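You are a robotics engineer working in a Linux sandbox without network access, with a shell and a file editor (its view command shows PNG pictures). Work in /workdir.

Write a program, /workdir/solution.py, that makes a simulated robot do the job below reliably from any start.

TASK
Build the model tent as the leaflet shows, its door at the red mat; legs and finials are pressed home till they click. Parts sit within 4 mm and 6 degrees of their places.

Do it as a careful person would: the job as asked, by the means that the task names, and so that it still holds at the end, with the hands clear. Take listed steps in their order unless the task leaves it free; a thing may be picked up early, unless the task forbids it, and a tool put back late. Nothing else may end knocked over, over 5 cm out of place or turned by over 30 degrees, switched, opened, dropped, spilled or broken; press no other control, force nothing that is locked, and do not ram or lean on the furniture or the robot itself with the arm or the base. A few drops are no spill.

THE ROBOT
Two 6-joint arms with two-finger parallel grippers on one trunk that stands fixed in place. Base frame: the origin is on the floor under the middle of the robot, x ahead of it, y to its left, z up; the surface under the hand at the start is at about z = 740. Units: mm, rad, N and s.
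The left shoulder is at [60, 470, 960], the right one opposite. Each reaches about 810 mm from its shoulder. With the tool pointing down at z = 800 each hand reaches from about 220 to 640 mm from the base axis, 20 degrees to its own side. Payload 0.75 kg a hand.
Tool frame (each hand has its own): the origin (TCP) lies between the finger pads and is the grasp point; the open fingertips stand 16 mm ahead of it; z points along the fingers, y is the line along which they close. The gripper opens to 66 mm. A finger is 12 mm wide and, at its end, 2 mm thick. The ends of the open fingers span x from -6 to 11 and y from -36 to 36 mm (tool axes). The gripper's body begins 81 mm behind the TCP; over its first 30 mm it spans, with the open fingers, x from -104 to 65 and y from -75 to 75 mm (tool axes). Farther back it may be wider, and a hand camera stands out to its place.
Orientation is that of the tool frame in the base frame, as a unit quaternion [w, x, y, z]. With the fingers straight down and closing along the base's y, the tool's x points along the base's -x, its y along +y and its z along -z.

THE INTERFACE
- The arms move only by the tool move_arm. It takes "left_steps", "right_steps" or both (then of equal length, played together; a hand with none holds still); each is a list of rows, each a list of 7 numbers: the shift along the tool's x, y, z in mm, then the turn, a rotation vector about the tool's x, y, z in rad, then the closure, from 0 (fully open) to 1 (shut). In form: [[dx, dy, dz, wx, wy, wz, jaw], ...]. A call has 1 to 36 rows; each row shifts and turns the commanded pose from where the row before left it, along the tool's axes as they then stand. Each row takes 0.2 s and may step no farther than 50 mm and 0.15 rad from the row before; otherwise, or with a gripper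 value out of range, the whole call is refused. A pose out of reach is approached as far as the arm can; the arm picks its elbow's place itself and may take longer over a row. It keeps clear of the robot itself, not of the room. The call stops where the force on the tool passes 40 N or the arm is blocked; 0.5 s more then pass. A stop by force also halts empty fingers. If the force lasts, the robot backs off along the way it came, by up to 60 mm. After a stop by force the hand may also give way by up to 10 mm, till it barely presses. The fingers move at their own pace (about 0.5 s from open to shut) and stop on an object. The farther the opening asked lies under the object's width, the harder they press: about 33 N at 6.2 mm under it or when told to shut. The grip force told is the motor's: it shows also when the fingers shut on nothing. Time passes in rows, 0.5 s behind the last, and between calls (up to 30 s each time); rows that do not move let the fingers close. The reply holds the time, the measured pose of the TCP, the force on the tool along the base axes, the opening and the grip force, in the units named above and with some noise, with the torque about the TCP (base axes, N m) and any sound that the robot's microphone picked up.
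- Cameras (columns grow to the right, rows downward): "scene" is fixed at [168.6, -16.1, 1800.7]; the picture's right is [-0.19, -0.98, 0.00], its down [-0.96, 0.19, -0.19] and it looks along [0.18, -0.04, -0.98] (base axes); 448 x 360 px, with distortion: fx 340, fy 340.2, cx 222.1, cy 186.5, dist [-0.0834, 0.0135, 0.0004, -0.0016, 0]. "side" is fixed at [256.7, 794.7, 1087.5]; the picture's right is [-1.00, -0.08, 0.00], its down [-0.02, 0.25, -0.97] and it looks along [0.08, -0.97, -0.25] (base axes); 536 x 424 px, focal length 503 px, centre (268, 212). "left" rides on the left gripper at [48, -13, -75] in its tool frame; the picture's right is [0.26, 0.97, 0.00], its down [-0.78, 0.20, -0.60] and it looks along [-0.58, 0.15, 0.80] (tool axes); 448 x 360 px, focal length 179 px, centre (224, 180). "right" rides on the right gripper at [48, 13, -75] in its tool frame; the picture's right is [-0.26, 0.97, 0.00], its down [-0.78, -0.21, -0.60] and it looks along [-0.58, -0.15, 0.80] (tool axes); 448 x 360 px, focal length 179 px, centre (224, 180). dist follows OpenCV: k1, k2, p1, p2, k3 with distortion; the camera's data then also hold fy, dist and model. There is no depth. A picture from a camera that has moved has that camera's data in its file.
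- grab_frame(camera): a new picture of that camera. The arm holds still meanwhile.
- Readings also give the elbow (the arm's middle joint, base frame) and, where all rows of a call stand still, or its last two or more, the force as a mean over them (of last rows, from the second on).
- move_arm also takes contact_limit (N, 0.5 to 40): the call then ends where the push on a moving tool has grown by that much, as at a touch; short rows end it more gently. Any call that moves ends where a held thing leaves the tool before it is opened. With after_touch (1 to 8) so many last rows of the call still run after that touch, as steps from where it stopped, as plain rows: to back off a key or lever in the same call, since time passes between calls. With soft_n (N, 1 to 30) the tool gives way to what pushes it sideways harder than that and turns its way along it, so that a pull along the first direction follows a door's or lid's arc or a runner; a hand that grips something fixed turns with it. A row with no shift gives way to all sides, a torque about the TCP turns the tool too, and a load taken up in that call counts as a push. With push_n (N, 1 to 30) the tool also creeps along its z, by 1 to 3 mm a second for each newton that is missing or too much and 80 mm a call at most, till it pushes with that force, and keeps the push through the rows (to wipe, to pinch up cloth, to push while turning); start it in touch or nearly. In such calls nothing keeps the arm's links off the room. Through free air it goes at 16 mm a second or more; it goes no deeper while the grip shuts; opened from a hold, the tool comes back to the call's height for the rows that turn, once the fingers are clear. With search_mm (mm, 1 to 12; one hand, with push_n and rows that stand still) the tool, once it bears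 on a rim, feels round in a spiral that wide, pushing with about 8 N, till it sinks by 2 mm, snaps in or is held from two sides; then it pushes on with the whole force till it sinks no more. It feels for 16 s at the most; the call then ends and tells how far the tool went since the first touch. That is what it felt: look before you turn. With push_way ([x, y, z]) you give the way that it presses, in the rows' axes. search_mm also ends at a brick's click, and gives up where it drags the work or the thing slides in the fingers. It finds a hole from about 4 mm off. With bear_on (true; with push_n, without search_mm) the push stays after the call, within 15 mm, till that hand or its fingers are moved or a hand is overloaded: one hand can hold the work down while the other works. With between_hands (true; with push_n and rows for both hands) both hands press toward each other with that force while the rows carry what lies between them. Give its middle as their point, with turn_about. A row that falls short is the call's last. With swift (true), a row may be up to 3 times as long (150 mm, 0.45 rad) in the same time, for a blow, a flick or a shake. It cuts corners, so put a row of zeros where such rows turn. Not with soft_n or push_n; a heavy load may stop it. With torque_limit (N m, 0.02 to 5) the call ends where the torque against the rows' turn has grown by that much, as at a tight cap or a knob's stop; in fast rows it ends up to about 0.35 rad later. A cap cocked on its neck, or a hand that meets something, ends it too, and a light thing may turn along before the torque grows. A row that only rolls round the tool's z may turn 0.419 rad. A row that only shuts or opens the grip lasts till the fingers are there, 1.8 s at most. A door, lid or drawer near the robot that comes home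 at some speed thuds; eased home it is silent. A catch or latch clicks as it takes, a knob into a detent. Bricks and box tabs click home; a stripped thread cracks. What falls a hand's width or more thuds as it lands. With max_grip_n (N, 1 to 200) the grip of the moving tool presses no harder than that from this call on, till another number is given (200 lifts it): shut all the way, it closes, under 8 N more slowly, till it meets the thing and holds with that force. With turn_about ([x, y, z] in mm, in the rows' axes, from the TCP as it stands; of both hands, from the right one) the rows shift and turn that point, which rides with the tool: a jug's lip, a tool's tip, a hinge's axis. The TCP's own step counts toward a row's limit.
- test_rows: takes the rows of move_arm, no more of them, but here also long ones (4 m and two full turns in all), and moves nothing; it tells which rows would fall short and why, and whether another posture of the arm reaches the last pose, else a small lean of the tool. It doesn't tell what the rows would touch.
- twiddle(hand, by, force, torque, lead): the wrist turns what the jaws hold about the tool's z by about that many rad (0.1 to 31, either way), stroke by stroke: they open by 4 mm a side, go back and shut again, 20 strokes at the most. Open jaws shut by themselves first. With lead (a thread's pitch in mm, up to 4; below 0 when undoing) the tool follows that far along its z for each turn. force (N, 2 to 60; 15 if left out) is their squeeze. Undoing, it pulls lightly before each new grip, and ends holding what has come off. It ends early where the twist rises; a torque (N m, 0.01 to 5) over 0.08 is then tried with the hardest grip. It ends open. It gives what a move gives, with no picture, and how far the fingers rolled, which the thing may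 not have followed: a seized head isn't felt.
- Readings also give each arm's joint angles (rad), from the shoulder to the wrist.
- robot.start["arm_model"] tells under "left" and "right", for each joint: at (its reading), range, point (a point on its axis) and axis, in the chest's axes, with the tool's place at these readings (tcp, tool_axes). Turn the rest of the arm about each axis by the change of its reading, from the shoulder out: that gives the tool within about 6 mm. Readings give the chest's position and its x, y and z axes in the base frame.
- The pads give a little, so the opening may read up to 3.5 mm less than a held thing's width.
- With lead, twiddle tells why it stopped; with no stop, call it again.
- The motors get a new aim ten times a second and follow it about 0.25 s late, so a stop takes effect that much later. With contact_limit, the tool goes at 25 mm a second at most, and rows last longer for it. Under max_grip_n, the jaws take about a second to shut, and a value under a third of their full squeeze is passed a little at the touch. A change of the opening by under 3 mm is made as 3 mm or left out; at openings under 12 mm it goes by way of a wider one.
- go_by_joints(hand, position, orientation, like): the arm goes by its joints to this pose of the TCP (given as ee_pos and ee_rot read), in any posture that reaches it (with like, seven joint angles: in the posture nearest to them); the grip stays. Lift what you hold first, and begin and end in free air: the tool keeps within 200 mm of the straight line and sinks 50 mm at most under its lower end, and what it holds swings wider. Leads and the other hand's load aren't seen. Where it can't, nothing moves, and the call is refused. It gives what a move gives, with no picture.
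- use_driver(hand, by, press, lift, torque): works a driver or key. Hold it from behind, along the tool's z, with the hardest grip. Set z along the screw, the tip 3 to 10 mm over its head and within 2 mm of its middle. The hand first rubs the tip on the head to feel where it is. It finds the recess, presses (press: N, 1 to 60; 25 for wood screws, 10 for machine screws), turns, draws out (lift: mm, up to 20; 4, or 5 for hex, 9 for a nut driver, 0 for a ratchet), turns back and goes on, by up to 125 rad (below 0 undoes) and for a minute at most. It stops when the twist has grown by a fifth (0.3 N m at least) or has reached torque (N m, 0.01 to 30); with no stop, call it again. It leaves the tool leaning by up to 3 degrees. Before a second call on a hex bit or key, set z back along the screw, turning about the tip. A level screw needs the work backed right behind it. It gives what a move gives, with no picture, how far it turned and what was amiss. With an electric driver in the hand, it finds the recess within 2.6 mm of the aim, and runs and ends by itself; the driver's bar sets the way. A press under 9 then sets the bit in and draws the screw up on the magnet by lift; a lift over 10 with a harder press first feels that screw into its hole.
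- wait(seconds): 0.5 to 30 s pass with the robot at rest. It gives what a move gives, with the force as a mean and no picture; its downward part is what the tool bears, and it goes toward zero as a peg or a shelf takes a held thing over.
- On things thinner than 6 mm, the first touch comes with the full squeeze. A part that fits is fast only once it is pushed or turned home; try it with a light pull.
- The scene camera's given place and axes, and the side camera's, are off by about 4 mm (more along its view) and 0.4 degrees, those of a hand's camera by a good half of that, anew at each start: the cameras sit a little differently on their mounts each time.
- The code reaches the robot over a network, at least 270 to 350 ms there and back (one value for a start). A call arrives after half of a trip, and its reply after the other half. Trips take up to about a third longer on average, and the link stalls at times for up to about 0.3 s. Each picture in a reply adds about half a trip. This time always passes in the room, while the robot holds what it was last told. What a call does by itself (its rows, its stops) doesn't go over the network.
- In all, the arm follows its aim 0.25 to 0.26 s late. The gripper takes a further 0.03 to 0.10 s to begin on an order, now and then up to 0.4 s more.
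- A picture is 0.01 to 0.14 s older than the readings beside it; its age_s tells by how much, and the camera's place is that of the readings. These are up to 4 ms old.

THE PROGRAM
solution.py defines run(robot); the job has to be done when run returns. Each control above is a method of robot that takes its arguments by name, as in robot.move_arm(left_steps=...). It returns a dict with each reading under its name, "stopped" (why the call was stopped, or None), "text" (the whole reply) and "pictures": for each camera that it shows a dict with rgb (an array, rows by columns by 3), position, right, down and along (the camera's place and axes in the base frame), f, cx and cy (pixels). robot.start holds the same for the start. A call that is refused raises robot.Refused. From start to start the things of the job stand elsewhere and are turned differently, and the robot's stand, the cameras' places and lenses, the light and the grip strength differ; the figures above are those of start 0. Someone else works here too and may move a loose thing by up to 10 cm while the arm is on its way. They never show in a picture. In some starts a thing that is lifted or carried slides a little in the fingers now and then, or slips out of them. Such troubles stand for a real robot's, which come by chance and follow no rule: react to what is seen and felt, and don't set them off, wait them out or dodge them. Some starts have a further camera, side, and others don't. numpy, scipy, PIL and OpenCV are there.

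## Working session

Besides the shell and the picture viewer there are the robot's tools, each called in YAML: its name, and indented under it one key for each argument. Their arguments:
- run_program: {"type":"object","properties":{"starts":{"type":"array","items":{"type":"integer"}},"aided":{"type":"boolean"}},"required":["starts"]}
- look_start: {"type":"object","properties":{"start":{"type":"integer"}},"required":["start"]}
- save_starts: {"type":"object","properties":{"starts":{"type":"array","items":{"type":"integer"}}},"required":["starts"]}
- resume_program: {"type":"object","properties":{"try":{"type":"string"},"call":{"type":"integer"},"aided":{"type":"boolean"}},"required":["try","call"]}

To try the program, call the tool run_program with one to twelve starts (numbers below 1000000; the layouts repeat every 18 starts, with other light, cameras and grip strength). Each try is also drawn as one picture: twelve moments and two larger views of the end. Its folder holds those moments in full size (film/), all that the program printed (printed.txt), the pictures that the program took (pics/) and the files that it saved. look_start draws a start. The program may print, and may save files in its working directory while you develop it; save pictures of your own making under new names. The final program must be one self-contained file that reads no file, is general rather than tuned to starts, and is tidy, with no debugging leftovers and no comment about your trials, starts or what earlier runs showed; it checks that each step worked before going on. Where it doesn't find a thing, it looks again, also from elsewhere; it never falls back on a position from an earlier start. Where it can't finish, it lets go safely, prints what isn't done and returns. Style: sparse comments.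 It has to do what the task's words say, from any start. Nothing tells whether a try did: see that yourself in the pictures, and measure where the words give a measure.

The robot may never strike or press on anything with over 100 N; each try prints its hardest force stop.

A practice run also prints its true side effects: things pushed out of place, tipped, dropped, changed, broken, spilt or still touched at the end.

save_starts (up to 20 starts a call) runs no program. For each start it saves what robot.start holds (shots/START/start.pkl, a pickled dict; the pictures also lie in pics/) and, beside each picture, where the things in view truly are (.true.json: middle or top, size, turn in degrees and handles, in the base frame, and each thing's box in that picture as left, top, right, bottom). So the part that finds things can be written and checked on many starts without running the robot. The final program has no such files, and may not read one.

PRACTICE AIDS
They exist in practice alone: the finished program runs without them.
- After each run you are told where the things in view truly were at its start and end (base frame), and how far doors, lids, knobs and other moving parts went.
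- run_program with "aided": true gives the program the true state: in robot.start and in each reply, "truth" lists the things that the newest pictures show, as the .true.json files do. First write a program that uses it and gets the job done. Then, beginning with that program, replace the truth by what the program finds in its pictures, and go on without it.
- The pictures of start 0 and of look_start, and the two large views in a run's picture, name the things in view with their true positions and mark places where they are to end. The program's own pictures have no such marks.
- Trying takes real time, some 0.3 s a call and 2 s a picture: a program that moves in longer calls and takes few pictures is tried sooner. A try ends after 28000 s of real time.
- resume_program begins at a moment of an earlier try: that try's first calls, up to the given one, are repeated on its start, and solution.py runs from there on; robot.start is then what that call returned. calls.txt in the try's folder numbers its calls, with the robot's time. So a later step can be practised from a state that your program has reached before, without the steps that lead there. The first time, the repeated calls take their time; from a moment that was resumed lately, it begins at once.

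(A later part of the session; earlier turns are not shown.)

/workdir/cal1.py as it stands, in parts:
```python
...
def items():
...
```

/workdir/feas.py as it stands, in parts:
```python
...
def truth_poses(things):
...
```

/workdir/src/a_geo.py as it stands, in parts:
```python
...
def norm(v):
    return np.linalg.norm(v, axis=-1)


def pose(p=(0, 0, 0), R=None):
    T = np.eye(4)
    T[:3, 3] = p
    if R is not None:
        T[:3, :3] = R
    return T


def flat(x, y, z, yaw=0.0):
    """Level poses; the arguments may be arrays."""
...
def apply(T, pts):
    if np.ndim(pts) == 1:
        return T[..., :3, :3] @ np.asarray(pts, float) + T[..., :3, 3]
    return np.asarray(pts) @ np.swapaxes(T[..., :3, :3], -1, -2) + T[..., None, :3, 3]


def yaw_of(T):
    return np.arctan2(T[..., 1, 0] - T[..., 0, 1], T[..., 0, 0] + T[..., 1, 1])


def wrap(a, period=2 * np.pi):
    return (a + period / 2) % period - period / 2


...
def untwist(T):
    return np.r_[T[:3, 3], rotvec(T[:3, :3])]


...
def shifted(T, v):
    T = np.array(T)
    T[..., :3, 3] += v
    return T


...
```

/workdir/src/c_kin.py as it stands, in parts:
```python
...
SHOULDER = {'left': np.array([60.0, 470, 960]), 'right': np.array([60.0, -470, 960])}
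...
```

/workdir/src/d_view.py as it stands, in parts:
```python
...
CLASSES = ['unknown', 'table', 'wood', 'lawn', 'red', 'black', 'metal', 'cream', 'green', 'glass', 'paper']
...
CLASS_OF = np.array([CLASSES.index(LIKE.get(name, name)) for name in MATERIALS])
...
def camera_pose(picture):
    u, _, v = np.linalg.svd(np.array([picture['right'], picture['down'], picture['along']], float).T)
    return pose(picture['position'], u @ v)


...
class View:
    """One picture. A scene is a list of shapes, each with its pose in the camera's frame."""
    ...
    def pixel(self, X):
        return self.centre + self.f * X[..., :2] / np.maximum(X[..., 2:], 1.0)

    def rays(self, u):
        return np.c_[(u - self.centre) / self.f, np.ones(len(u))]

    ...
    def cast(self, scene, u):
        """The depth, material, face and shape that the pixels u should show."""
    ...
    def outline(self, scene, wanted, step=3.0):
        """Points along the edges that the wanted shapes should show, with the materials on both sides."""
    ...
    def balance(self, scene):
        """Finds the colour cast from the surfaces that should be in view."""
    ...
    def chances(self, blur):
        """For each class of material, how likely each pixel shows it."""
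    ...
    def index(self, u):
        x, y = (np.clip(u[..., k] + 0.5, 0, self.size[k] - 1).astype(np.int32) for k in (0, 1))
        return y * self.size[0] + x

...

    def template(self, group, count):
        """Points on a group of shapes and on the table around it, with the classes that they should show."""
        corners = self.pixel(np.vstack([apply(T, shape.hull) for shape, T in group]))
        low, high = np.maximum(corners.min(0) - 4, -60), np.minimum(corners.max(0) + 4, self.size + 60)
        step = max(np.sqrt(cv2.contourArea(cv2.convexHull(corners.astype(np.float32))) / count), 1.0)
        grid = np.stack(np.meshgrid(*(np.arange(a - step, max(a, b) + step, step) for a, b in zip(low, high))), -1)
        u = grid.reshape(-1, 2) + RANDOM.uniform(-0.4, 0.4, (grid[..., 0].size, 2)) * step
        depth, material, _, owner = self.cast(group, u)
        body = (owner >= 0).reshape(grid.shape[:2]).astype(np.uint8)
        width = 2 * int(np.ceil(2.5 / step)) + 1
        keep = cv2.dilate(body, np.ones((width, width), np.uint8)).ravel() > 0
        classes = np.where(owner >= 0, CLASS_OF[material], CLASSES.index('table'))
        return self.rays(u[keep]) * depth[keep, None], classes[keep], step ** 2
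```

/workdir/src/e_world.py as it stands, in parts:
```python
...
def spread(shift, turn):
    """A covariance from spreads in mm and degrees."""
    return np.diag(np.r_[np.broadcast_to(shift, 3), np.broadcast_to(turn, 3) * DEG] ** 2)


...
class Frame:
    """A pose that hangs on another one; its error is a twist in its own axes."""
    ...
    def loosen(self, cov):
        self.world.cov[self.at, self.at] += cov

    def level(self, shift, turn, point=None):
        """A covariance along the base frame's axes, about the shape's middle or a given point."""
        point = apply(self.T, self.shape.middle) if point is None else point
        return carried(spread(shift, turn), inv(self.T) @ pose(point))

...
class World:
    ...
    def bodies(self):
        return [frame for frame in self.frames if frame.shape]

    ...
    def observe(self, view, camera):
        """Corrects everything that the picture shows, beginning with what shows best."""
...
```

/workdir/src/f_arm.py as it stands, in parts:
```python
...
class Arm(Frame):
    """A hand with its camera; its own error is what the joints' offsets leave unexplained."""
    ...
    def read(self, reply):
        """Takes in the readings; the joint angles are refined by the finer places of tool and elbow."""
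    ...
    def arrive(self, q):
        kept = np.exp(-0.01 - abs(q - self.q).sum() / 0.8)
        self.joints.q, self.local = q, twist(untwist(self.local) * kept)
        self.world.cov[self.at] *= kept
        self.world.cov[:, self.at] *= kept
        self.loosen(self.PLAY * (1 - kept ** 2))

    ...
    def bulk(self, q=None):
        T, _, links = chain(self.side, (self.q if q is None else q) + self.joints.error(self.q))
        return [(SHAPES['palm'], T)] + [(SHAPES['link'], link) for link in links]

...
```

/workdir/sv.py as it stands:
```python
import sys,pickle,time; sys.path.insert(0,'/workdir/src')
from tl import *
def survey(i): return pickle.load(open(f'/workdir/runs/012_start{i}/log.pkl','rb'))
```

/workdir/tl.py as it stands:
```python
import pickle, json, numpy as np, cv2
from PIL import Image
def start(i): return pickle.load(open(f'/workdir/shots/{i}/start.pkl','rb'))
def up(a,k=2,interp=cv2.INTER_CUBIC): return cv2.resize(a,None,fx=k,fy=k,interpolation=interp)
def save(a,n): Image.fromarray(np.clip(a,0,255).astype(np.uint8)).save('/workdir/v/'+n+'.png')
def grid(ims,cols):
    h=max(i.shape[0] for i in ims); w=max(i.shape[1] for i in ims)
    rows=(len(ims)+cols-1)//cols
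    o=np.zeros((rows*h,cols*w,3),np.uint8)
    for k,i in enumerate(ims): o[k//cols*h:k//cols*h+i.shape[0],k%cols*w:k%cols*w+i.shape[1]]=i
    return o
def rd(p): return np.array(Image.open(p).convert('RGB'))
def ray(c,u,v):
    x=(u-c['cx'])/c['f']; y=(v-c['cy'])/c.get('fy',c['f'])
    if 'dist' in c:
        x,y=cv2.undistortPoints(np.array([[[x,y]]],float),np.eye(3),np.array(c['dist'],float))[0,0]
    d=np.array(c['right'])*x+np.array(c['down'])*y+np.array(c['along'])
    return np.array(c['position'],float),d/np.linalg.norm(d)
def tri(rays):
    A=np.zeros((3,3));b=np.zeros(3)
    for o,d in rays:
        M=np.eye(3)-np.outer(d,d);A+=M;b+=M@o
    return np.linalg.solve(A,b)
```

```bash
cd /workdir; cat >> src/d_view.py <<'E'

    def evidence(self, scene):
        """For each class and pixel, how much better it explains the pixel than the bare table does."""
        p = self.chances(0)
        gain = np.log((p + 0.04) / (0.14 + 0.9 * p[CLASSES.index('table')]))
        u = np.stack(np.meshgrid(*(np.arange(0.5, n, 2) for n in self.size)), -1)
        _, material, _, owner = self.cast(scene, u.reshape(-1, 2))
        hidden = ((owner >= 0) | (material != MAT['table'])).reshape(u.shape[:2]).astype(np.uint8)
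        hidden = cv2.dilate(cv2.resize(hidden, tuple(self.size), interpolation=cv2.INTER_NEAREST), np.ones((3, 3)))
        hidden[[0, -1]] = hidden[:, [0, -1]] = 1
        gain[0], gain[:, hidden > 0] = 0, 0
        return gain

    def search(self, gain, group, places, yaws, cell, step):
        """The level pose of a group of shapes that the evidence favours most, and its score per pixel."""
        offsets = np.arange(-cell / 2, cell / 2 + step / 2, step)
        offsets = np.array(list(itertools.product(offsets, offsets, [0])))
        seen_from, best = inv(self.T), (-np.inf, None, 0)
        shifts = (offsets @ self.T[:3, :3]).astype(np.float32)[:, None]
        for (x, y), yaw in itertools.product(places, yaws):
            T = flat(x, y, TABLE, yaw)
            X, classes, area = self.template([(shape, seen_from @ T @ local) for shape, local in group], 150)
            scores = gain.ravel()[classes * self.size.prod() + self.index(self.pixel(X.astype(np.float32) + shifts))].sum(1)
            if scores.max() * area > best[0]:
                best = scores.max() * area, shifted(T, offsets[scores.argmax()]), scores.max() / max(len(X), 1)
        return best
E
cat > ts1.py <<'E'
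from sv import *
from f_arm import *
from feas import truth_poses
np.set_printoptions(precision=1,suppress=True,linewidth=200)
LYING=pose((0,0,8.2),rot([0,86*DEG,0]))@pose((0,0,-13.5))
KITS={'leaflet':[], 'base':[], 'roof':[],
 'wall holder':[(k,flat(0,y,10)) for k,y in zip(('end wall','end wall','door wall','window wall'),WALL_PLACES)],
 'gable holder':[('gable frame',flat(0,25.5*s,10,np.pi/2)) for s in BOTH],
 'leg holder':[('leg',flat(x,0,10)) for x in LEG_PLACES],'ridge pole':[],'finial':[]}
class Fake:
    def __init__(s,st): s.start=st
def draw(view,scene,k=2,col=(255,0,255)):
    im=up(np.clip(view.rgb,0,255).astype(np.uint8),k)
    m=view.outline(scene,range(len(scene)),2)
    for u in view.pixel(m['X']): cv2.circle(im,tuple(((u+.5)*k-.5).round().astype(int)),0,col,-1)
    return im
if __name__=='__main__':
  ims=[]
  for i in map(int,sys.argv[1:]):
    s,o=survey(i); w=World(); arms=[Arm(w,Fake(s),x) for x in SHOULDER]
    c,r,q=o[0]
    for a in arms: a.arrive(q[a.side])
    t0=time.time(); v=View(r['pictures'][c]); tr=truth_poses(r['truth']); C=inv(v.T)
    scene=[(sh,C@T) for a in arms for sh,T in a.bulk()]
    v.balance(scene); print(i,'tint',v.tint*100)
    for kind in list(KITS)+['finial']:
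        t0=time.time()
        gain=v.evidence(scene); group=[(SHAPES[kind],LYING if kind=='finial' else pose())]+[(SHAPES[k],T) for k,T in KITS[kind]]
        per=2*np.pi if kind in('base','wall holder','finial') else np.pi
        places=list(itertools.product(range(280,700,140),range(-490,500,140))); yaws=np.arange(0,per,15*DEG)
        if kind=='leaflet': places=[(690,y) for y in range(-280,300,140)]; yaws=np.arange(-30,31,7.5)*DEG; gain=v.evidence(scene)
        sc,T,m=v.search(gain,group,places,yaws,140,7)
        t1=time.time()
        sc2,T,m=v.search(gain,group,[T[:2,3]],yaw_of(T)+np.arange(-10,11,2.5)*DEG,20,2)
        T=T@group[0][1]
        e=[(norm(apply(P,SHAPES[kind].middle)-apply(T,SHAPES[kind].middle)),wrap(np.arctan2(*(P[1::-1,2 if kind=='finial' else 0]))-np.arctan2(*T[1::-1,2 if kind=='finial' else 0]),per)/DEG) for n,P in tr if n==kind]
        print('  ',kind,round(sc),round(sc2),round(m,2),np.array(min(e)) if e else T[:2,3],round(t1-t0,1))
        scene+=[(group[0][0],C@T)]+[(sh,C@T@L) for sh,L in group[1:]]
    ims.append(draw(v,scene))
  save(grid(ims,2),'a')
E
python3 ts1.py 18 19
```

```text
18 tint [-13.4  -5.8   0.5]
   leaflet 1677 2856 0.14 [654. -96.] 0.2
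   base 5515 5866 0.91 [6.3 0.5] 2.0
   roof 3461 6299 1.04 [6.1 2. ] 1.1
   wall holder 1743 2450 0.71 [2.  0.5] 2.2
   gable holder 11 12 0.01 [351.8 -87.5] 1.1
   leg holder 97 122 0.08 [345.7  13.5] 1.3
   ridge pole 292 378 0.41 [7.  1.5] 1.6
   finial 40 47 0.27 [   6.7 -170.5] 1.5
   finial 39 46 0.27 [  7.2 155.5] 1.5
19 tint [-6.3 -2.7  1.4]
   leaflet 1477 2144 0.12 [666.  35.] 0.2
   base 4633 4990 0.86 [  3. 178.] 2.1
   roof 3505 3963 0.82 [3.2 1. ] 1.2
   wall holder 1397 2814 0.8 [4.5 3. ] 2.3
   gable holder 181 485 0.26 [ 3.9 -1.5] 1.0
   leg holder 296 470 0.29 [593.2 -15. ] 1.3
   ridge pole 2 7 0.01 [101.7 -23. ] 1.7
   finial 41 47 0.27 [   5. -160.] 1.6
   finial 37 42 0.23 [ 5. 30.] 1.4
```

```bash
cd /workdir; python3 - <<'E'
from ts1 import *
COL=np.array([(0,0,0),(90,60,50),(255,170,0),(100,220,60),(255,0,0),(30,30,30),(120,160,255),(255,255,170),(0,110,70),(0,255,255),(255,255,255)],float)
ims=[]
for i in (18,19,22,26):
    s,o=survey(i); c,r,q=o[0]; v=View(r['pictures'][c]); v.balance([])
    p=v.chances(0); ims+=[v.rgb.astype(np.uint8),np.tensordot(p,COL,(0,0)).astype(np.uint8)]
save(grid([up(x,1.5) for x in ims[:4]],2),'b')
E
```

```text
(no output)
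```

View /workdir/v/b.png

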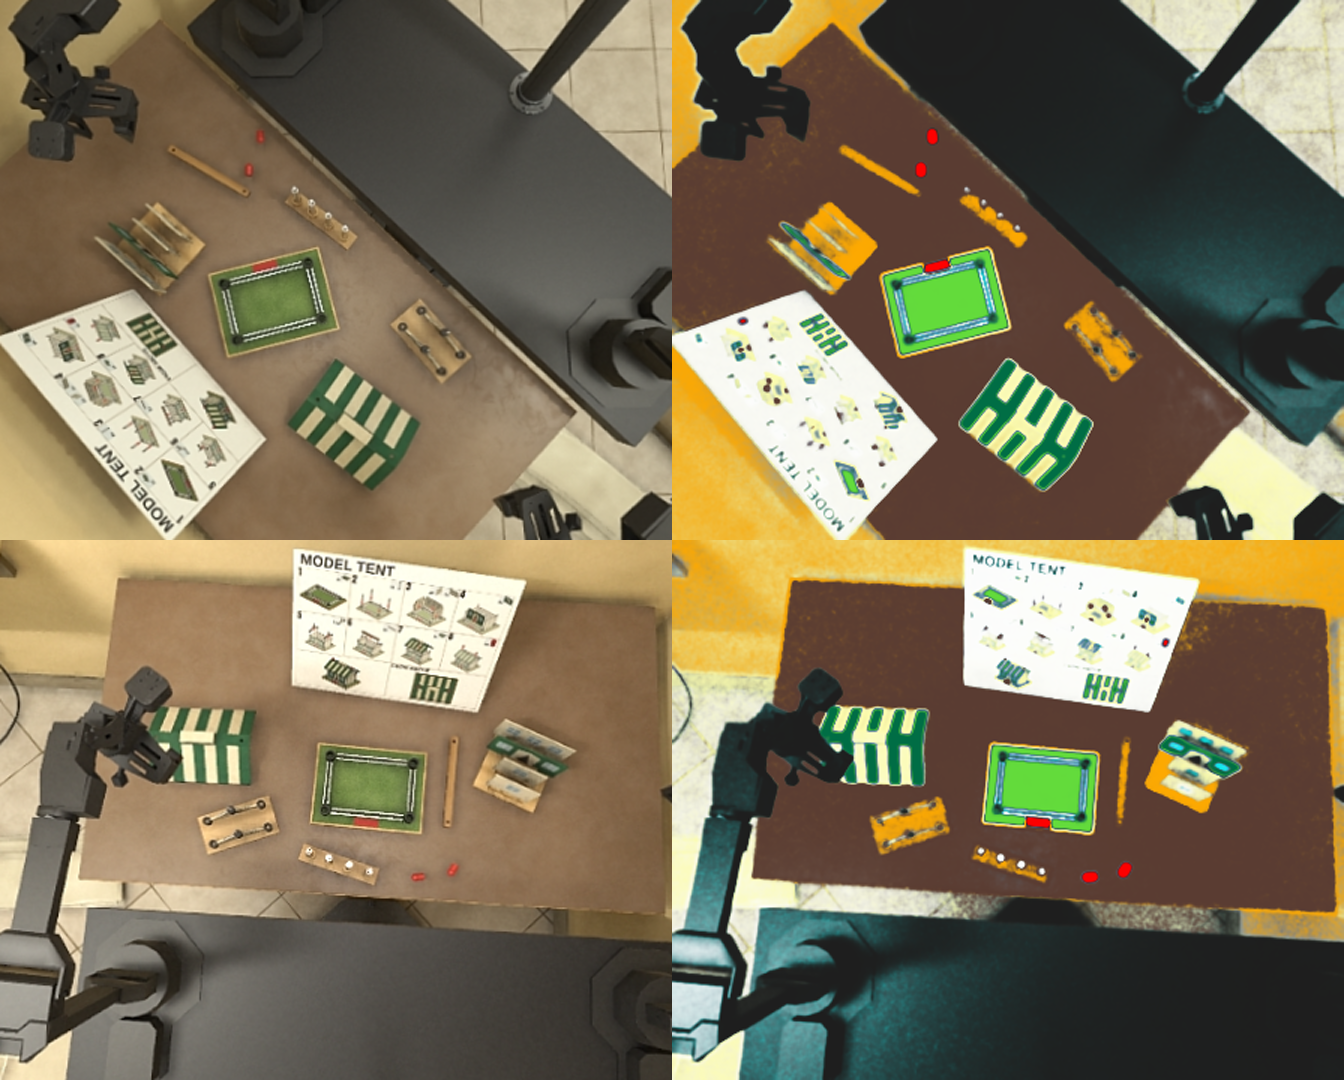

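```bash
cd /workdir; python3 - <<'E'
s=open('src/d_view.py').read()
s=s[:s.index("    def template(self, group, count):")]
s+='''    def evidence(self, scene):
        """For each class and pixel, how much better it explains the pixel than the bare table does."""
        p = self.chances(0)
        gain = np.log((p + 0.1) / (0.2 + 0.6 * p[CLASSES.index('table')]))
        gain[CLASSES.index('table')] -= 0.3
        u = np.stack(np.meshgrid(*(np.arange(0.5, n, 2) for n in self.size)), -1)
        material = self.cast(scene, u.reshape(-1, 2))[1]
        hidden = (material != MAT['table']).reshape(u.shape[:2]).astype(np.uint8)
        hidden = cv2.dilate(cv2.resize(hidden, tuple(self.size), interpolation=cv2.INTER_NEAREST), np.ones((3, 3)))
        hidden[[0, -1]] = hidden[:, [0, -1]] = 1
        gain[0], gain[:, hidden > 0] = 0, 0
        return gain

    def template(self, group, T, count):
        """Points on a group of shapes and on the table around it, the classes they should show, and their area."""
        placed = inv(self.T) @ T
        group = [(shape, placed @ local) for shape, local in group]
        corners = self.pixel(np.vstack([apply(T, shape.hull) for shape, T in group])).clip(-100, self.size + 100)
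        step = max(np.sqrt(cv2.contourArea(cv2.convexHull(corners.astype(np.float32))) / count), 0.7)
        rim = int(np.ceil(2 / step))
        grid = np.stack(np.meshgrid(*(np.arange(a - rim * step, b + (rim + 1) * step, step)
                                      for a, b in zip(corners.min(0), corners.max(0)))), -1)
        u = grid.reshape(-1, 2) + RANDOM.uniform(-0.4, 0.4, (grid[..., 0].size, 2)) * step
        depth, material, _, owner = self.cast(group, u)
        body = (owner >= 0).reshape(grid.shape[:2]).astype(np.uint8)
        keep = cv2.dilate(body, np.ones((2 * rim + 1,) * 2)).ravel() > 0
        classes = np.where(owner >= 0, CLASS_OF[material], CLASSES.index('table'))
        return apply(inv(placed), self.rays(u[keep]) * depth[keep, None]), classes[keep], step ** 2

    def scores(self, gain, poses, pts, classes, area):
        u = self.pixel(apply((inv(self.T) @ poses).astype(np.float32), pts.astype(np.float32)))
        return gain.ravel()[classes * self.size.prod() + self.index(u)].sum(-1) * area

    def likely_places(self, gain, group, around, reach):
        """A few spots on the table that show the colours of a group of shapes."""
        pts, classes, _ = self.template(group, flat(*around, TABLE), 150)
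        pts = apply(flat(0, 0, 0, RANDOM.uniform(0, 2 * np.pi, len(pts))), pts[:, None])[:, 0]
        places = np.array(box(*[np.arange(-reach, reach + 1, 12)] * 2)) + around
        places = places[(abs(places - [440, 0]) < [260, 600]).all(1)]
        scores = self.scores(np.maximum(gain, 0), flat(*places.T, TABLE), pts, classes, 1)
        for _ in range(4):
            if scores.max() > 0:
                yield places[scores.argmax()]
                scores[norm(places - places[scores.argmax()]) < 55] = 0

    def search(self, gain, group, around, reach):
        """The level pose of a group of shapes that the evidence favours most, and its score per pixel."""
        def best(gain, T, count, span, steps, turn):
            offsets = np.array(box(*[np.linspace(-span, span, steps)] * 2, [-turn, 0, turn]))
            poses = flat(*(T[:2, 3] + offsets[:, :2]).T, TABLE, yaw_of(T) + offsets[:, 2])
            pts, classes, area = self.template(group, T, count)
            scores = self.scores(gain, poses, pts, classes, area)
            return scores.max(), poses[scores.argmax()], scores.max() / (len(pts) * area + 1)

        wide = np.stack([cv2.dilate(layer, np.ones((2, 2))) for layer in gain])
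        found = [best(wide, flat(*place, TABLE, yaw), 100, 33, 12, 6 * DEG)
                 for place in self.likely_places(gain, group, around, reach) for yaw in np.arange(0, 360, 18) * DEG]
        for keep, count, span, turn in ((8, 300, 6, 3), (4, 900, 3, 1.5), (2, 1500, 1.5, 0.7)):
            found.sort(key=lambda entry: -entry[0])
            poses = [T for _, T, _ in found[:keep]] + [T @ flat(0, 0, 0, np.pi) for _, T, _ in found[:1]]
            found = [best(gain, T, count, span, 5, turn * DEG) for T in poses]
        return max(found, key=lambda entry: entry[0], default=(0, None, 0))[1:]
'''
open('src/d_view.py','w').write(s)
s=open('ts1.py').read()
a=s.index("        places=list("); b=s.index("        T=T@group[0][1]")
s=s[:a]+"        T,m=v.search(gain,group,(440,0),600); t1=time.time()\n"+s[b:]
s=s.replace("print('  ',kind,round(sc),round(sc2),round(m,2),np.array(min(e)) if e else T[:2,3],round(t1-t0,1))","print(kind[:4],round(m,2),np.array(min(e)).round().astype(int) if e else T[:2,3].round(),end=' ')").replace("print(i,'tint',v.tint*100)","print('\\n',i,end=' ')")
open('ts1.py','w').write(s)
E
time python3 ts1.py 18 19 20 21 22 23 24 25 26
```

```text
 18 leaf 0.07 [ 658. -144.] base 0.9 [7 0] roof 1.0 [8 0] wall 0.66 [ 3 -1] gabl 0.22 [6 0] leg  0.13 [4 1] ridg 0.49 [7 1] fini 0.28 [   7 -170] fini 0.32 [8 4] 
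 19 leaf 0.09 [667.  21.] base 0.92 [4 0] roof 0.77 [4 0] wall 0.75 [4 0] gabl 0.35 [ 2 -1] leg  0.34 [593 -15] ridg 0.2 [3 0] fini 0.29 [   5 -177] fini 0.23 [  3 -41] 
 20 leaf 0.07 [683. -74.] base 0.91 [3 0] roof 0.68 [3 0] wall 0.77 [4 0] gabl 0.17 [3 0] leg  0.11 [506  -1] ridg 0.58 [5 1] fini 0.27 [ 6 14] fini 0.28 [ 8 -6] 
 21 leaf -0.17 [265. 479.] base 0.82 [4 0] roof 0.93 [2 1] wall 0.61 [2 0] gabl 0.15 [5 2] leg  0.17 [641   5] ridg -0.1 [296  90] fini 0.26 [ 4 10] fini 0.21 [5 1] 
 22 leaf 0.04 [238. 429.] base 0.92 [12  0] roof 0.74 [13  0] wall 0.52 [10  0] gabl 0.49 [11 -1] leg  0.04 [15 -2] ridg 0.1 [24 -1] fini 0.41 [ 7 -4] fini 0.29 [10 13] 
 23 leaf 0.12 [664. -69.] base 0.88 [ 6 -1] roof 0.99 [ 6 -1] wall 0.75 [7 0] gabl 0.07 [ 6 -1] leg  0.08 [5 0] ridg 0.39 [4 1] fini 0.26 [   6 -167] fini 0.22 [  5 -20] 
 24 leaf 0.06 [691.  97.] base 0.87 [8 0] roof 1.04 [7 0] wall 0.69 [ 9 -1] gabl 0.12 [6 0] leg  0.3 [418   4] ridg 0.67 [9 1] fini 0.3 [ 8 -1] fini 0.27 [   8 -170] 
 25 leaf 0.09 [657. 113.] base 0.94 [1 0] roof 0.92 [3 0] wall 0.53 [1 0] gabl 0.5 [1 0] leg  0.01 [ 98 -31] ridg 0.3 [2 0] fini 0.36 [ 3 14] fini 0.38 [ 3 -3] 
 26 leaf 0.0 [156. 346.] base 0.88 [14 -1] roof 0.96 [14  0] wall 0.45 [15  1] gabl -0.14 [12 -1] leg  0.19 [13 -1] ridg 0.38 [16  0] fini 0.28 [  14 -170] fini 0.28 [  13 -179] 
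real	0m32.716s
user	0m32.399s
sys	0m0.540s
```

```bash
cd /workdir; python3 ts1.py 19 21 22 26 >/dev/null; python3 - <<'E'
from ts1 import *
COL=np.array([(0,0,0),(90,60,50),(255,170,0),(100,220,60),(255,0,0),(30,30,30),(120,160,255),(255,255,170),(0,110,70),(0,255,255),(255,255,255)],float)
ims=[]
for i in (20,21,22,24,25,26):
    s,o=survey(i); c,r,q=o[0]; v=View(r['pictures'][c]); v.balance([])
    p=v.chances(0); ims+=[np.tensordot(p,COL,(0,0)).astype(np.uint8)]
save(grid(ims,3),'b')
a=rd('v/a.png'); save(cv2.resize(a,None,fx=.8,fy=.8,interpolation=cv2.INTER_AREA),'a')
E
```

```text
(no output)
```

View /workdir/v/a.png

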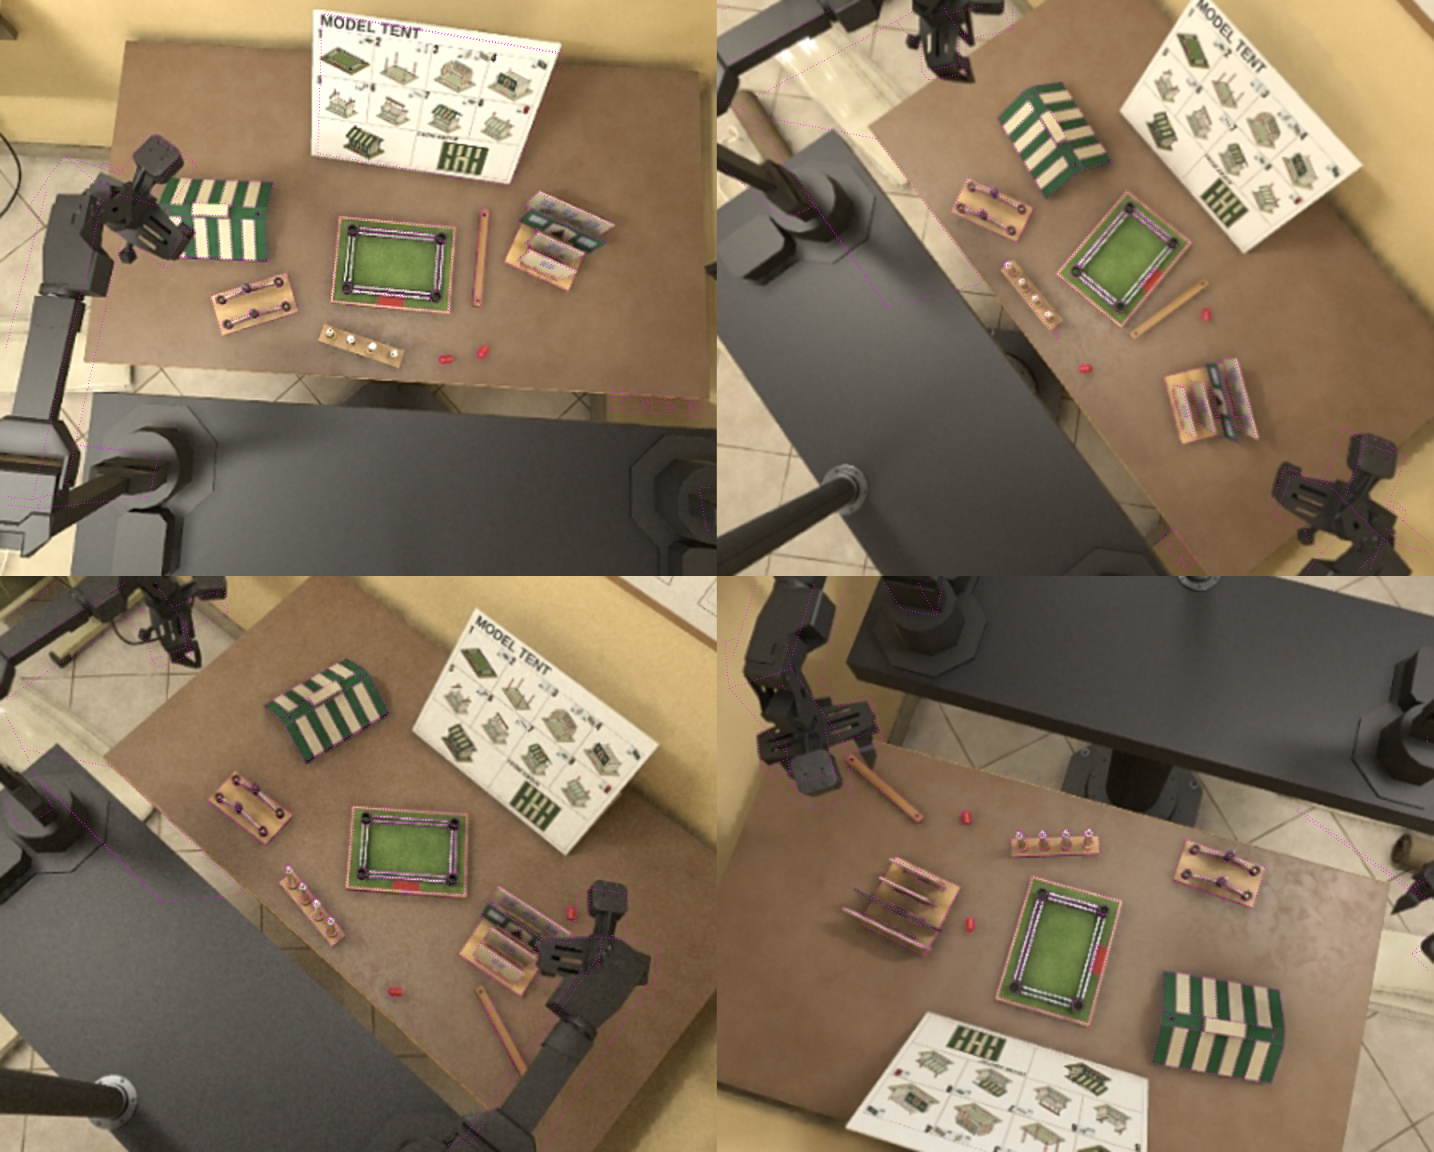

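View /workdir/v/b.png

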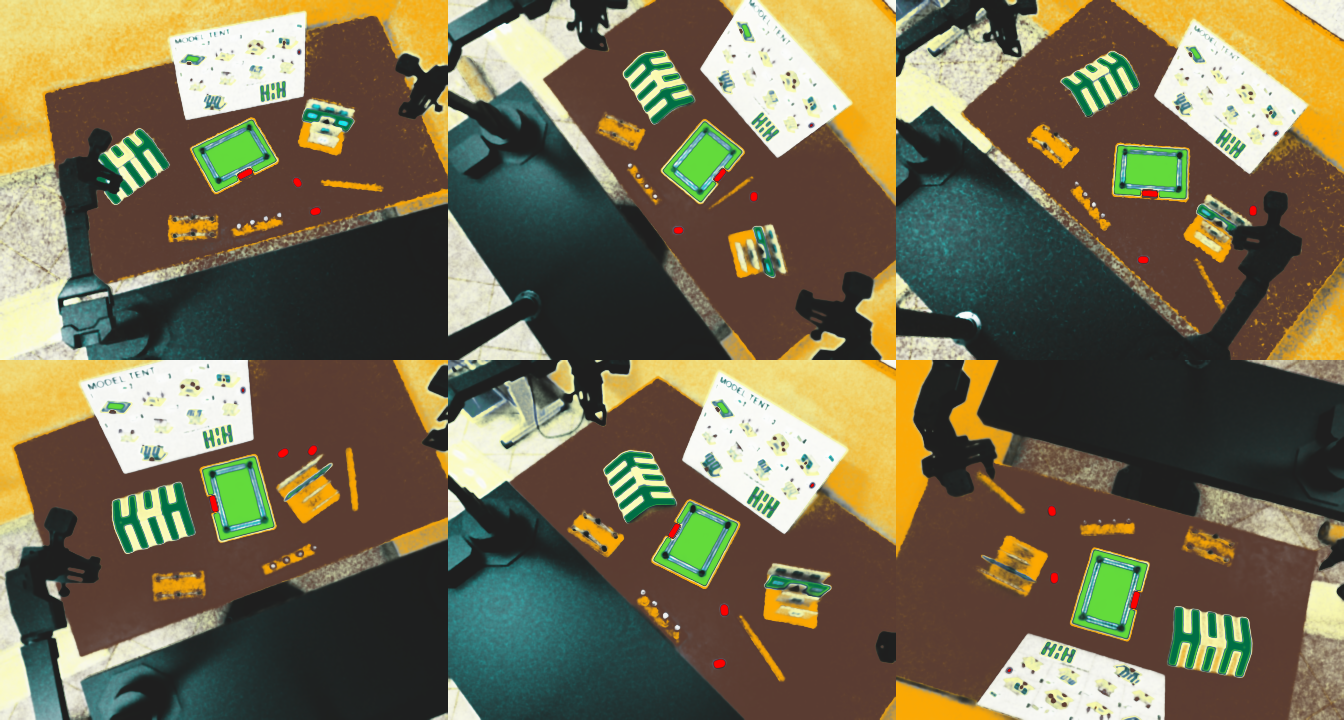

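```bash
cd /workdir; cat > ts2.py <<'E'
from ts1 import *
# palette statistics in the scene pictures, poses from truth aligned by base+roof+rack search
rows={}
for i in range(18,27):
    s,o=survey(i); w=World(); arms=[Arm(w,Fake(s),x) for x in SHOULDER]
    c,r,q=o[0]
    for a in arms: a.arrive(q[a.side])
    v=View(r['pictures'][c]); cam=Frame(w,None,v.T,spread((4,4,7),0.4))
    from feas import layout
    for n,P in truth_poses(r['truth']): Frame(w,None,P,spread(.3,.3),n)
    for k in range(2): f=w.observe(v,cam)
    print(i,[(b.kind[:4],n,round(s,2)) for b,(n,s) in f.items()],untwist(inv(camera_pose(r['pictures'][c]))@cam.T)*[1,1,1,57,57,57])
    v.T=cam.T; u=np.mgrid[0:448,0:360].reshape(2,-1).T
    m=v.cast(w.scene(cam),u)[1].reshape(448,360).T
    t=v.tones-v.tint
    pure=(cv2.dilate(m.astype(np.uint8),np.ones((3,3)))==cv2.erode(m.astype(np.uint8),np.ones((3,3))))
    for name in ('table','wood','cream','lawn'):
        x=t[(m==MAT[name])&pure]; print('    ',name,len(x),np.median(x,0)*100,(np.percentile(x,84,0)-np.percentile(x,16,0))*50,end='')
    print()
E
time python3 ts2.py
```

```text
18 [('base', 382, np.float64(0.69)), ('roof', 277, np.float64(0.77)), ('wall', 107, np.float64(0.61)), ('door', 81, np.float64(0.57)), ('wind', 71, np.float64(0.67)), ('leg ', 66, np.float64(0.71)), ('ridg', 74, np.float64(0.72)), ('gabl', 51, np.float64(0.83)), ('gabl', 49, np.float64(0.73)), ('gabl', 46, np.float64(0.77)), ('end ', 36, np.float64(0.63)), ('end ', 32, np.float64(0.75)), ('fini', 13, np.float64(0.32)), ('fini', 11, np.float64(0.33)), ('leg', 11, np.float64(0.76)), ('leg', 10, np.float64(0.78))] [ 2.6  2.8 -3.5  0.4  0.1 -0.2]
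     table 39221 [492.5  22.5  24.8] [16.5  3.7  4.7]     wood 1900 [491.8  25.1  38.6] [25.8  2.5  4.5]     cream 1083 [537.8  12.1  24.2] [10.4  1.9  3.8]     lawn 2376 [475.6 -10.5  56.1] [9.4 1.7 3.7]
19 [('base', 415, np.float64(0.74)), ('roof', 214, np.float64(0.74)), ('door', 78, np.float64(0.63)), ('wall', 76, np.float64(0.72)), ('leg ', 73, np.float64(0.68)), ('ridg', 71, np.float64(0.8)), ('wind', 69, np.float64(0.75)), ('gabl', 51, np.float64(0.78)), ('gabl', 50, np.float64(0.79)), ('gabl', 48, np.float64(0.84)), ('end ', 40, np.float64(0.66)), ('end ', 40, np.float64(0.77)), ('fini', 10, np.float64(0.41)), ('leg', 10, np.float64(0.83))] [ 0.1 -1.1  1.6  0.1 -0.2  0.1]
     table 37651 [489.   23.   25.5] [14.4  3.6  4.8]     wood 1329 [512.8  22.9  34.1] [11.4  2.1  4.6]     cream 1235 [538.    9.9  20.4] [22.6  3.7  2.8]     lawn 2129 [478.1 -11.3  54.6] [9.9 1.9 3.3]
20 [('base', 482, np.float64(0.74)), ('roof', 194, np.float64(0.74)), ('leg ', 83, np.float64(0.74)), ('door', 78, np.float64(0.66)), ('ridg', 69, np.float64(0.75)), ('wall', 63, np.float64(0.76)), ('gabl', 63, np.float64(0.81)), ('wind', 64, np.float64(0.67)), ('gabl', 52, np.float64(0.8)), ('gabl', 53, np.float64(0.76)), ('end ', 35, np.float64(0.74)), ('end ', 39, np.float64(0.66)), ('fini', 10, np.float64(0.38)), ('fini', 11, np.float64(0.45)), ('leg', 10, np.float64(0.78)), ('leg', 10, np.float64(0.78))] [-0.2 -1.8  3.   0.  -0.1  0. ]
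     table 33432 [489.3  22.9  25.3] [12.6  2.8  3.7]     wood 1428 [503.5  23.6  35.5] [11.6  2.1  5.4]     cream 1196 [532.1  11.1  20.8] [18.7  1.7  2.6]     lawn 1721 [478.7 -11.5  55.2] [8.3 1.8 3.1]
21 [('base', 360, np.float64(0.69)), ('roof', 245, np.float64(0.73)), ('wall', 109, np.float64(0.52)), ('door', 78, np.float64(0.62)), ('wind', 67, np.float64(0.61)), ('leg ', 69, np.float64(0.7)), ('gabl', 50, np.float64(0.82)), ('gabl', 45, np.float64(0.71)), ('ridg', 48, np.float64(0.81)), ('gabl', 44, np.float64(0.7)), ('end ', 34, np.float64(0.68)), ('end ', 38, np.float64(0.64)), ('fini', 11, np.float64(0.34)), ('leg', 10, np.float64(0.8))] [ 0.7  0.7  0.  -0.1  0.  -0.1]
     table 34026 [489.5  23.2  25.5] [13.9  3.2  4.3]     wood 1238 [507.7  23.1  34.8] [29.3  1.7  3.4]     cream 937 [531.5  11.4  21.8] [17.2  2.   3.3]     lawn 1759 [478.7 -11.1  55. ] [8.7 2.2 3.4]
22 [('base', 436, np.float64(0.7)), ('roof', 257, np.float64(0.71)), ('wall', 98, np.float64(0.62)), ('wind', 69, np.float64(0.63)), ('leg ', 75, np.float64(0.73)), ('gabl', 63, np.float64(0.82)), ('door', 57, np.float64(0.64)), ('ridg', 55, np.float64(0.78)), ('gabl', 52, np.float64(0.71)), ('gabl', 50, np.float64(0.7)), ('end ', 37, np.float64(0.65)), ('end ', 39, np.float64(0.64)), ('fini', 13, np.float64(0.23)), ('leg', 14, np.float64(0.76)), ('fini', 12, np.float64(0.62)), ('leg', 11, np.float64(0.73))] [ 0.2  2.5 -2.6 -0.3 -0.2 -0. ]
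     table 31188 [491.7  23.   25.3] [9.6 2.3 3.3]     wood 1202 [500.   24.5  39. ] [13.4  2.4  3.4]     cream 1035 [524.4  12.6  25.1] [22.8  2.   2. ]     lawn 1967 [477.5 -10.6  55.5] [8.2 2.7 3.6]
23 [('base', 445, np.float64(0.72)), ('roof', 249, np.float64(0.76)), ('door', 70, np.float64(0.65)), ('wall', 73, np.float64(0.74)), ('leg ', 67, np.float64(0.65)), ('wind', 63, np.float64(0.7)), ('gabl', 49, np.float64(0.8)), ('gabl', 47, np.float64(0.73)), ('ridg', 46, np.float64(0.74)), ('gabl', 47, np.float64(0.75)), ('end ', 36, np.float64(0.64)), ('end ', 37, np.float64(0.76)), ('fini', 12, np.float64(0.18)), ('fini', 12, np.float64(0.42))] [ 2.2 -0.8  2.6 -0.1  0.1  0.2]
     table 31182 [490.6  22.8  25.2] [12.2  3.1  4.1]     wood 1145 [504.8  23.4  34.8] [10.9  1.8  4.9]     cream 1068 [532.8  11.5  22.7] [14.5  1.3  1.1]     lawn 1581 [479.2 -11.5  54.8] [7.3 2.  3.3]
24 [('base', 443, np.float64(0.7)), ('roof', 304, np.float64(0.76)), ('wall', 108, np.float64(0.61)), ('leg ', 80, np.float64(0.7)), ('door', 76, np.float64(0.55)), ('ridg', 72, np.float64(0.7)), ('wind', 65, np.float64(0.68)), ('gabl', 54, np.float64(0.83)), ('gabl', 35, np.float64(0.79)), ('gabl', 36, np.float64(0.8)), ('end ', 37, np.float64(0.65)), ('end ', 31, np.float64(0.73)), ('fini', 11, np.float64(0.39)), ('fini', 10, np.float64(0.3)), ('leg', 13, np.float64(0.73)), ('leg', 11, np.float64(0.78))] [-1.4 -2.6  3.7  0.1 -0.3 -0. ]
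     table 41246 [487.3  23.1  25.7] [14.1  3.6  4.8]     wood 2309 [497.4  23.8  36.1] [17.6  2.3  4.2]     cream 1119 [532.8  11.5  23. ] [12.1  1.8  3. ]     lawn 2353 [478.5 -11.3  54.6] [8.2 2.2 3.6]
25 [('base', 495, np.float64(0.72)), ('roof', 261, np.float64(0.73)), ('wall', 107, np.float64(0.67)), ('door', 96, np.float64(0.55)), ('ridg', 89, np.float64(0.83)), ('wind', 83, np.float64(0.62)), ('leg ', 82, np.float64(0.7)), ('gabl', 66, np.float64(0.81)), ('gabl', 59, np.float64(0.72)), ('gabl', 56, np.float64(0.7)), ('end ', 49, np.float64(0.6)), ('end ', 49, np.float64(0.72)), ('fini', 15, np.float64(0.32)), ('fini', 13, np.float64(0.47)), ('leg', 12, np.float64(0.78)), ('leg', 10, np.float64(0.72)), ('leg', 13, np.float64(0.71)), ('leg', 13, np.float64(0.71))] [ 1.6 -1.6 -2.1 -0.1 -0.1 -0.1]
     table 40940 [491.2  23.   25.4] [9.6 2.4 4. ]     wood 1786 [505.4  23.7  37.8] [14.9  3.2  5.2]     cream 1433 [518.2  13.2  24.4] [42.9  5.   6.4]     lawn 2121 [479.2 -12.3  55. ] [9.2 1.4 2.7]
26 [('base', 396, np.float64(0.71)), ('roof', 291, np.float64(0.74)), ('wall', 128, np.float64(0.51)), ('leg ', 93, np.float64(0.74)), ('gabl', 62, np.float64(0.7)), ('gabl', 59, np.float64(0.73)), ('gabl', 62, np.float64(0.82)), ('ridg', 49, np.float64(0.63)), ('wind', 49, np.float64(0.72)), ('end ', 38, np.float64(0.32)), ('door', 41, np.float64(0.47)), ('end ', 33, np.float64(0.68)), ('fini', 12, np.float64(0.27)), ('leg', 11, np.float64(0.77)), ('fini', 12, np.float64(0.42)), ('leg', 11, np.float64(0.81)), ('leg', 13, np.float64(0.73)), ('leg', 13, np.float64(0.72))] [ 1.5  1.9 -2.4 -0.3  0.4 -0.2]
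     table 42754 [490.5  22.1  24.5] [18.5  4.8  5. ]     wood 2281 [479.8  26.7  38.5] [32.8  2.4  4.7]     cream 1292 [521.8  14.3  26.7] [7.8 2.  2.8]     lawn 2648 [470.   -8.1  57.6] [9.9 1.7 4.2]
real	0m5.032s
user	0m7.633s
sys	0m0.172s
```

```bash
cd /workdir; cat > ts3.py <<'E'
from ts1 import *
def build(i,verbose=False):
    s,o=survey(i); w=World(); arms={x:Arm(w,Fake(s),x) for x in SHOULDER}
    for x,a in arms.items():
        v=View(s['pictures'][x]); v.T=a.camera.T; v.balance(w.scene(a.camera)); f=w.fit(v,a.camera,a.fingers)
        if verbose: print(x,[(n,round(float(s),2)) for n,s in f.values()],untwist(inv(a.mount)@a.camera.local)*[1,1,1,57,57,57],np.sqrt(np.diag(w.cov)[a.camera.at])*[1,1,1,57,57,57])
    c,r,q=o[0]
    for a in arms.values(): a.arrive(q[a.side])
    cam=Frame(w,None,View(r['pictures'][c]).T,spread((4,4,7),0.4))
    tr=truth_poses(r['truth']); B={}
    for n,P in tr[::-1]:
        par=[B[h] for h in B if h in KITS and n in [k for k,_ in KITS[h]]]
        if par: b=Frame(w,par[0],inv(par[0].T)@P,spread((.4,.4,.1),(.3,.3,.3)),n)
        else:
            b=Frame(w,None,shifted(P,[*RANDOM.normal(0,2,2),0]),np.zeros((6,6)),n); b.loosen(b.level((8,8,.1),(.02,.02,15 if n=='finial' else 2))); B[n]=b
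        b.true=P
    return s,o,w,arms,cam
def errs(w):
    return ' '.join(f"{b.kind[:4]}{(apply(b.T,b.shape.middle)-apply(b.true,b.shape.middle))[:2].round().astype(int)}" for b in w.bodies() if hasattr(b,'true') and not b.parent)
if __name__=='__main__':
  for i in map(int,sys.argv[1:]):
    s,o,w,arms,cam=build(i,True); ims=[]
    for c,r,q in o:
        for a in arms.values(): a.arrive(q[a.side])
        v=View(r['pictures'][c]); C=cam if c=='scene' else arms[c].camera; t0=time.time()
        f=w.observe(v,C); t=time.time()-t0
        print(c,round(t,2),' '.join(f'{b.kind[:4]}:{n}/{s:.2f}' for b,(n,s) in f.items()))
        v.T=C.T
        if c!='scene': ims.append(draw(v,w.scene(C)))
    print(errs(w)); print(*[a.joints.local/DEG for a in arms.values()])
    save(grid(ims[1:3]+ims[4:],2),'a')
E
time python3 ts3.py 19 18
```

```text
left [(293, 0.29), (272, 0.37)] [-2.5 -0.6 -2.3  0.1 -0.   0.2] [0.5 0.4 0.3 0.2 0.3 0.2]
right [(277, 0.4), (278, 0.35)] [ 1.3  0.8 -0.6  0.1  0.   0.1] [0.3 0.2 0.1 0.1 0.2 0.1]
scene 0.28 base:416/0.74 wall:70/0.72 wind:70/0.75 door:80/0.63 end :40/0.64 end :42/0.76 roof:214/0.74 gabl:46/0.84 gabl:51/0.77 gabl:50/0.80 leg :61/0.68 leg:11/0.72 leg:9/0.73 leg:9/0.68 leg:8/0.80 ridg:71/0.80 fini:10/0.41
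left 0.21 base:720/0.70 roof:565/0.75 gabl:41/0.86 gabl:61/0.78 gabl:9/0.78 leg :12/0.74 ridg:84/0.64
left 0.21 base:778/0.66 roof:473/0.68 gabl:36/0.83 gabl:158/0.79 gabl:19/0.83 ridg:58/0.70 wall:21/0.58 leg :8/0.61 leg:26/0.55 leg:23/0.72 leg:19/0.69
left 0.14 base:741/0.68 leg :235/0.55 leg:22/0.23 leg:41/0.64 leg:49/0.65 leg:51/0.69 wall:74/0.65 wind:57/0.80 door:78/0.84 end :50/0.72 end :62/0.72 gabl:95/0.66 gabl:96/0.80 gabl:90/0.81 roof:99/0.41 ridg:80/0.63
right 0.18 wall:204/0.55 wind:103/0.64 door:92/0.64 end :44/0.61 end :48/0.58 base:319/0.65 ridg:89/0.49
right 0.13 wall:196/0.49 wind:74/0.73 door:131/0.65 end :96/0.73 end :113/0.69 base:392/0.59 ridg:130/0.54 leg :57/0.48 gabl:14/0.41
right 0.2 base:617/0.61 wall:186/0.65 wind:19/0.65 door:74/0.62 end :73/0.71 end :121/0.70 roof:198/0.62 ridg:80/0.58 fini:29/0.27 fini:32/0.45 gabl:11/0.63 gabl:7/0.71
wall[ 7 -2] gabl[7 0] leg [9 1] fini[8 0] fini[ 8 -2] roof[7 1] ridg[8 1] base[8 1]
[ 1.  -0.4  0.4 -2.6 -2.  -0.4  0.1] [-0.6 -0.  -0.1  1.4 -2.1 -3.1  0. ]
left [(286, 0.24), (282, 0.34)] [-0.  0.  0. -0.  0.  0.] [2.2 2.2 2.2 0.3 0.3 0.3]
right [(272, 0.43), (293, 0.32)] [ 2.5  1.2 -3.1  0.2 -0.  -0.2] [0.5 0.4 0.3 0.2 0.3 0.2]
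scene 0.31 base:355/0.70 wall:77/0.63 wind:71/0.68 door:78/0.59 end :38/0.63 end :32/0.75 roof:279/0.77 gabl:52/0.80 gabl:46/0.74 gabl:49/0.69 leg :62/0.66 leg:10/0.81 leg:11/0.75 leg:12/0.75 leg:11/0.76 ridg:73/0.73 fini:10/0.44 fini:13/0.34
left 0.17 roof:417/0.69 base:475/0.53
left 0.16 base:575/0.57 roof:560/0.66
left 0.19 roof:489/0.65 base:437/0.58 gabl:85/0.14 gabl:196/0.62 gabl:66/0.64 wall:61/0.49 wind:55/0.68 door:78/0.70 end :47/0.60 end :33/0.50 leg :25/0.33
right 0.18 base:568/0.63 wall:118/0.61 wind:87/0.67 door:123/0.68 end :72/0.72 end :76/0.78
right 0.11 base:812/0.64 wall:155/0.35 wind:41/0.78 door:100/0.64 end :83/0.76 end :127/0.73
right 0.18 base:762/0.64 wall:166/0.37 wind:35/0.58 door:114/0.75 end :50/0.67 end :54/0.63 leg :173/0.33 leg:40/0.43 leg:60/0.45 leg:59/0.54 leg:34/0.59 roof:322/0.63 ridg:11/0.66
wall[ 0 -4] gabl[1 2] leg [ 2 -6] fini[-1  1] fini[1 0] roof[ 3 -5] ridg[-2 -3] base[ 0 -4]
[ 0.5 -0.8  0.3 -2.9 -1.4 -3.  -0. ] [-0.7  0.1 -0.2 -0.2  2.  -1.7 -0.1]
real	0m8.799s
user	0m12.545s
sys	0m0.224s
```

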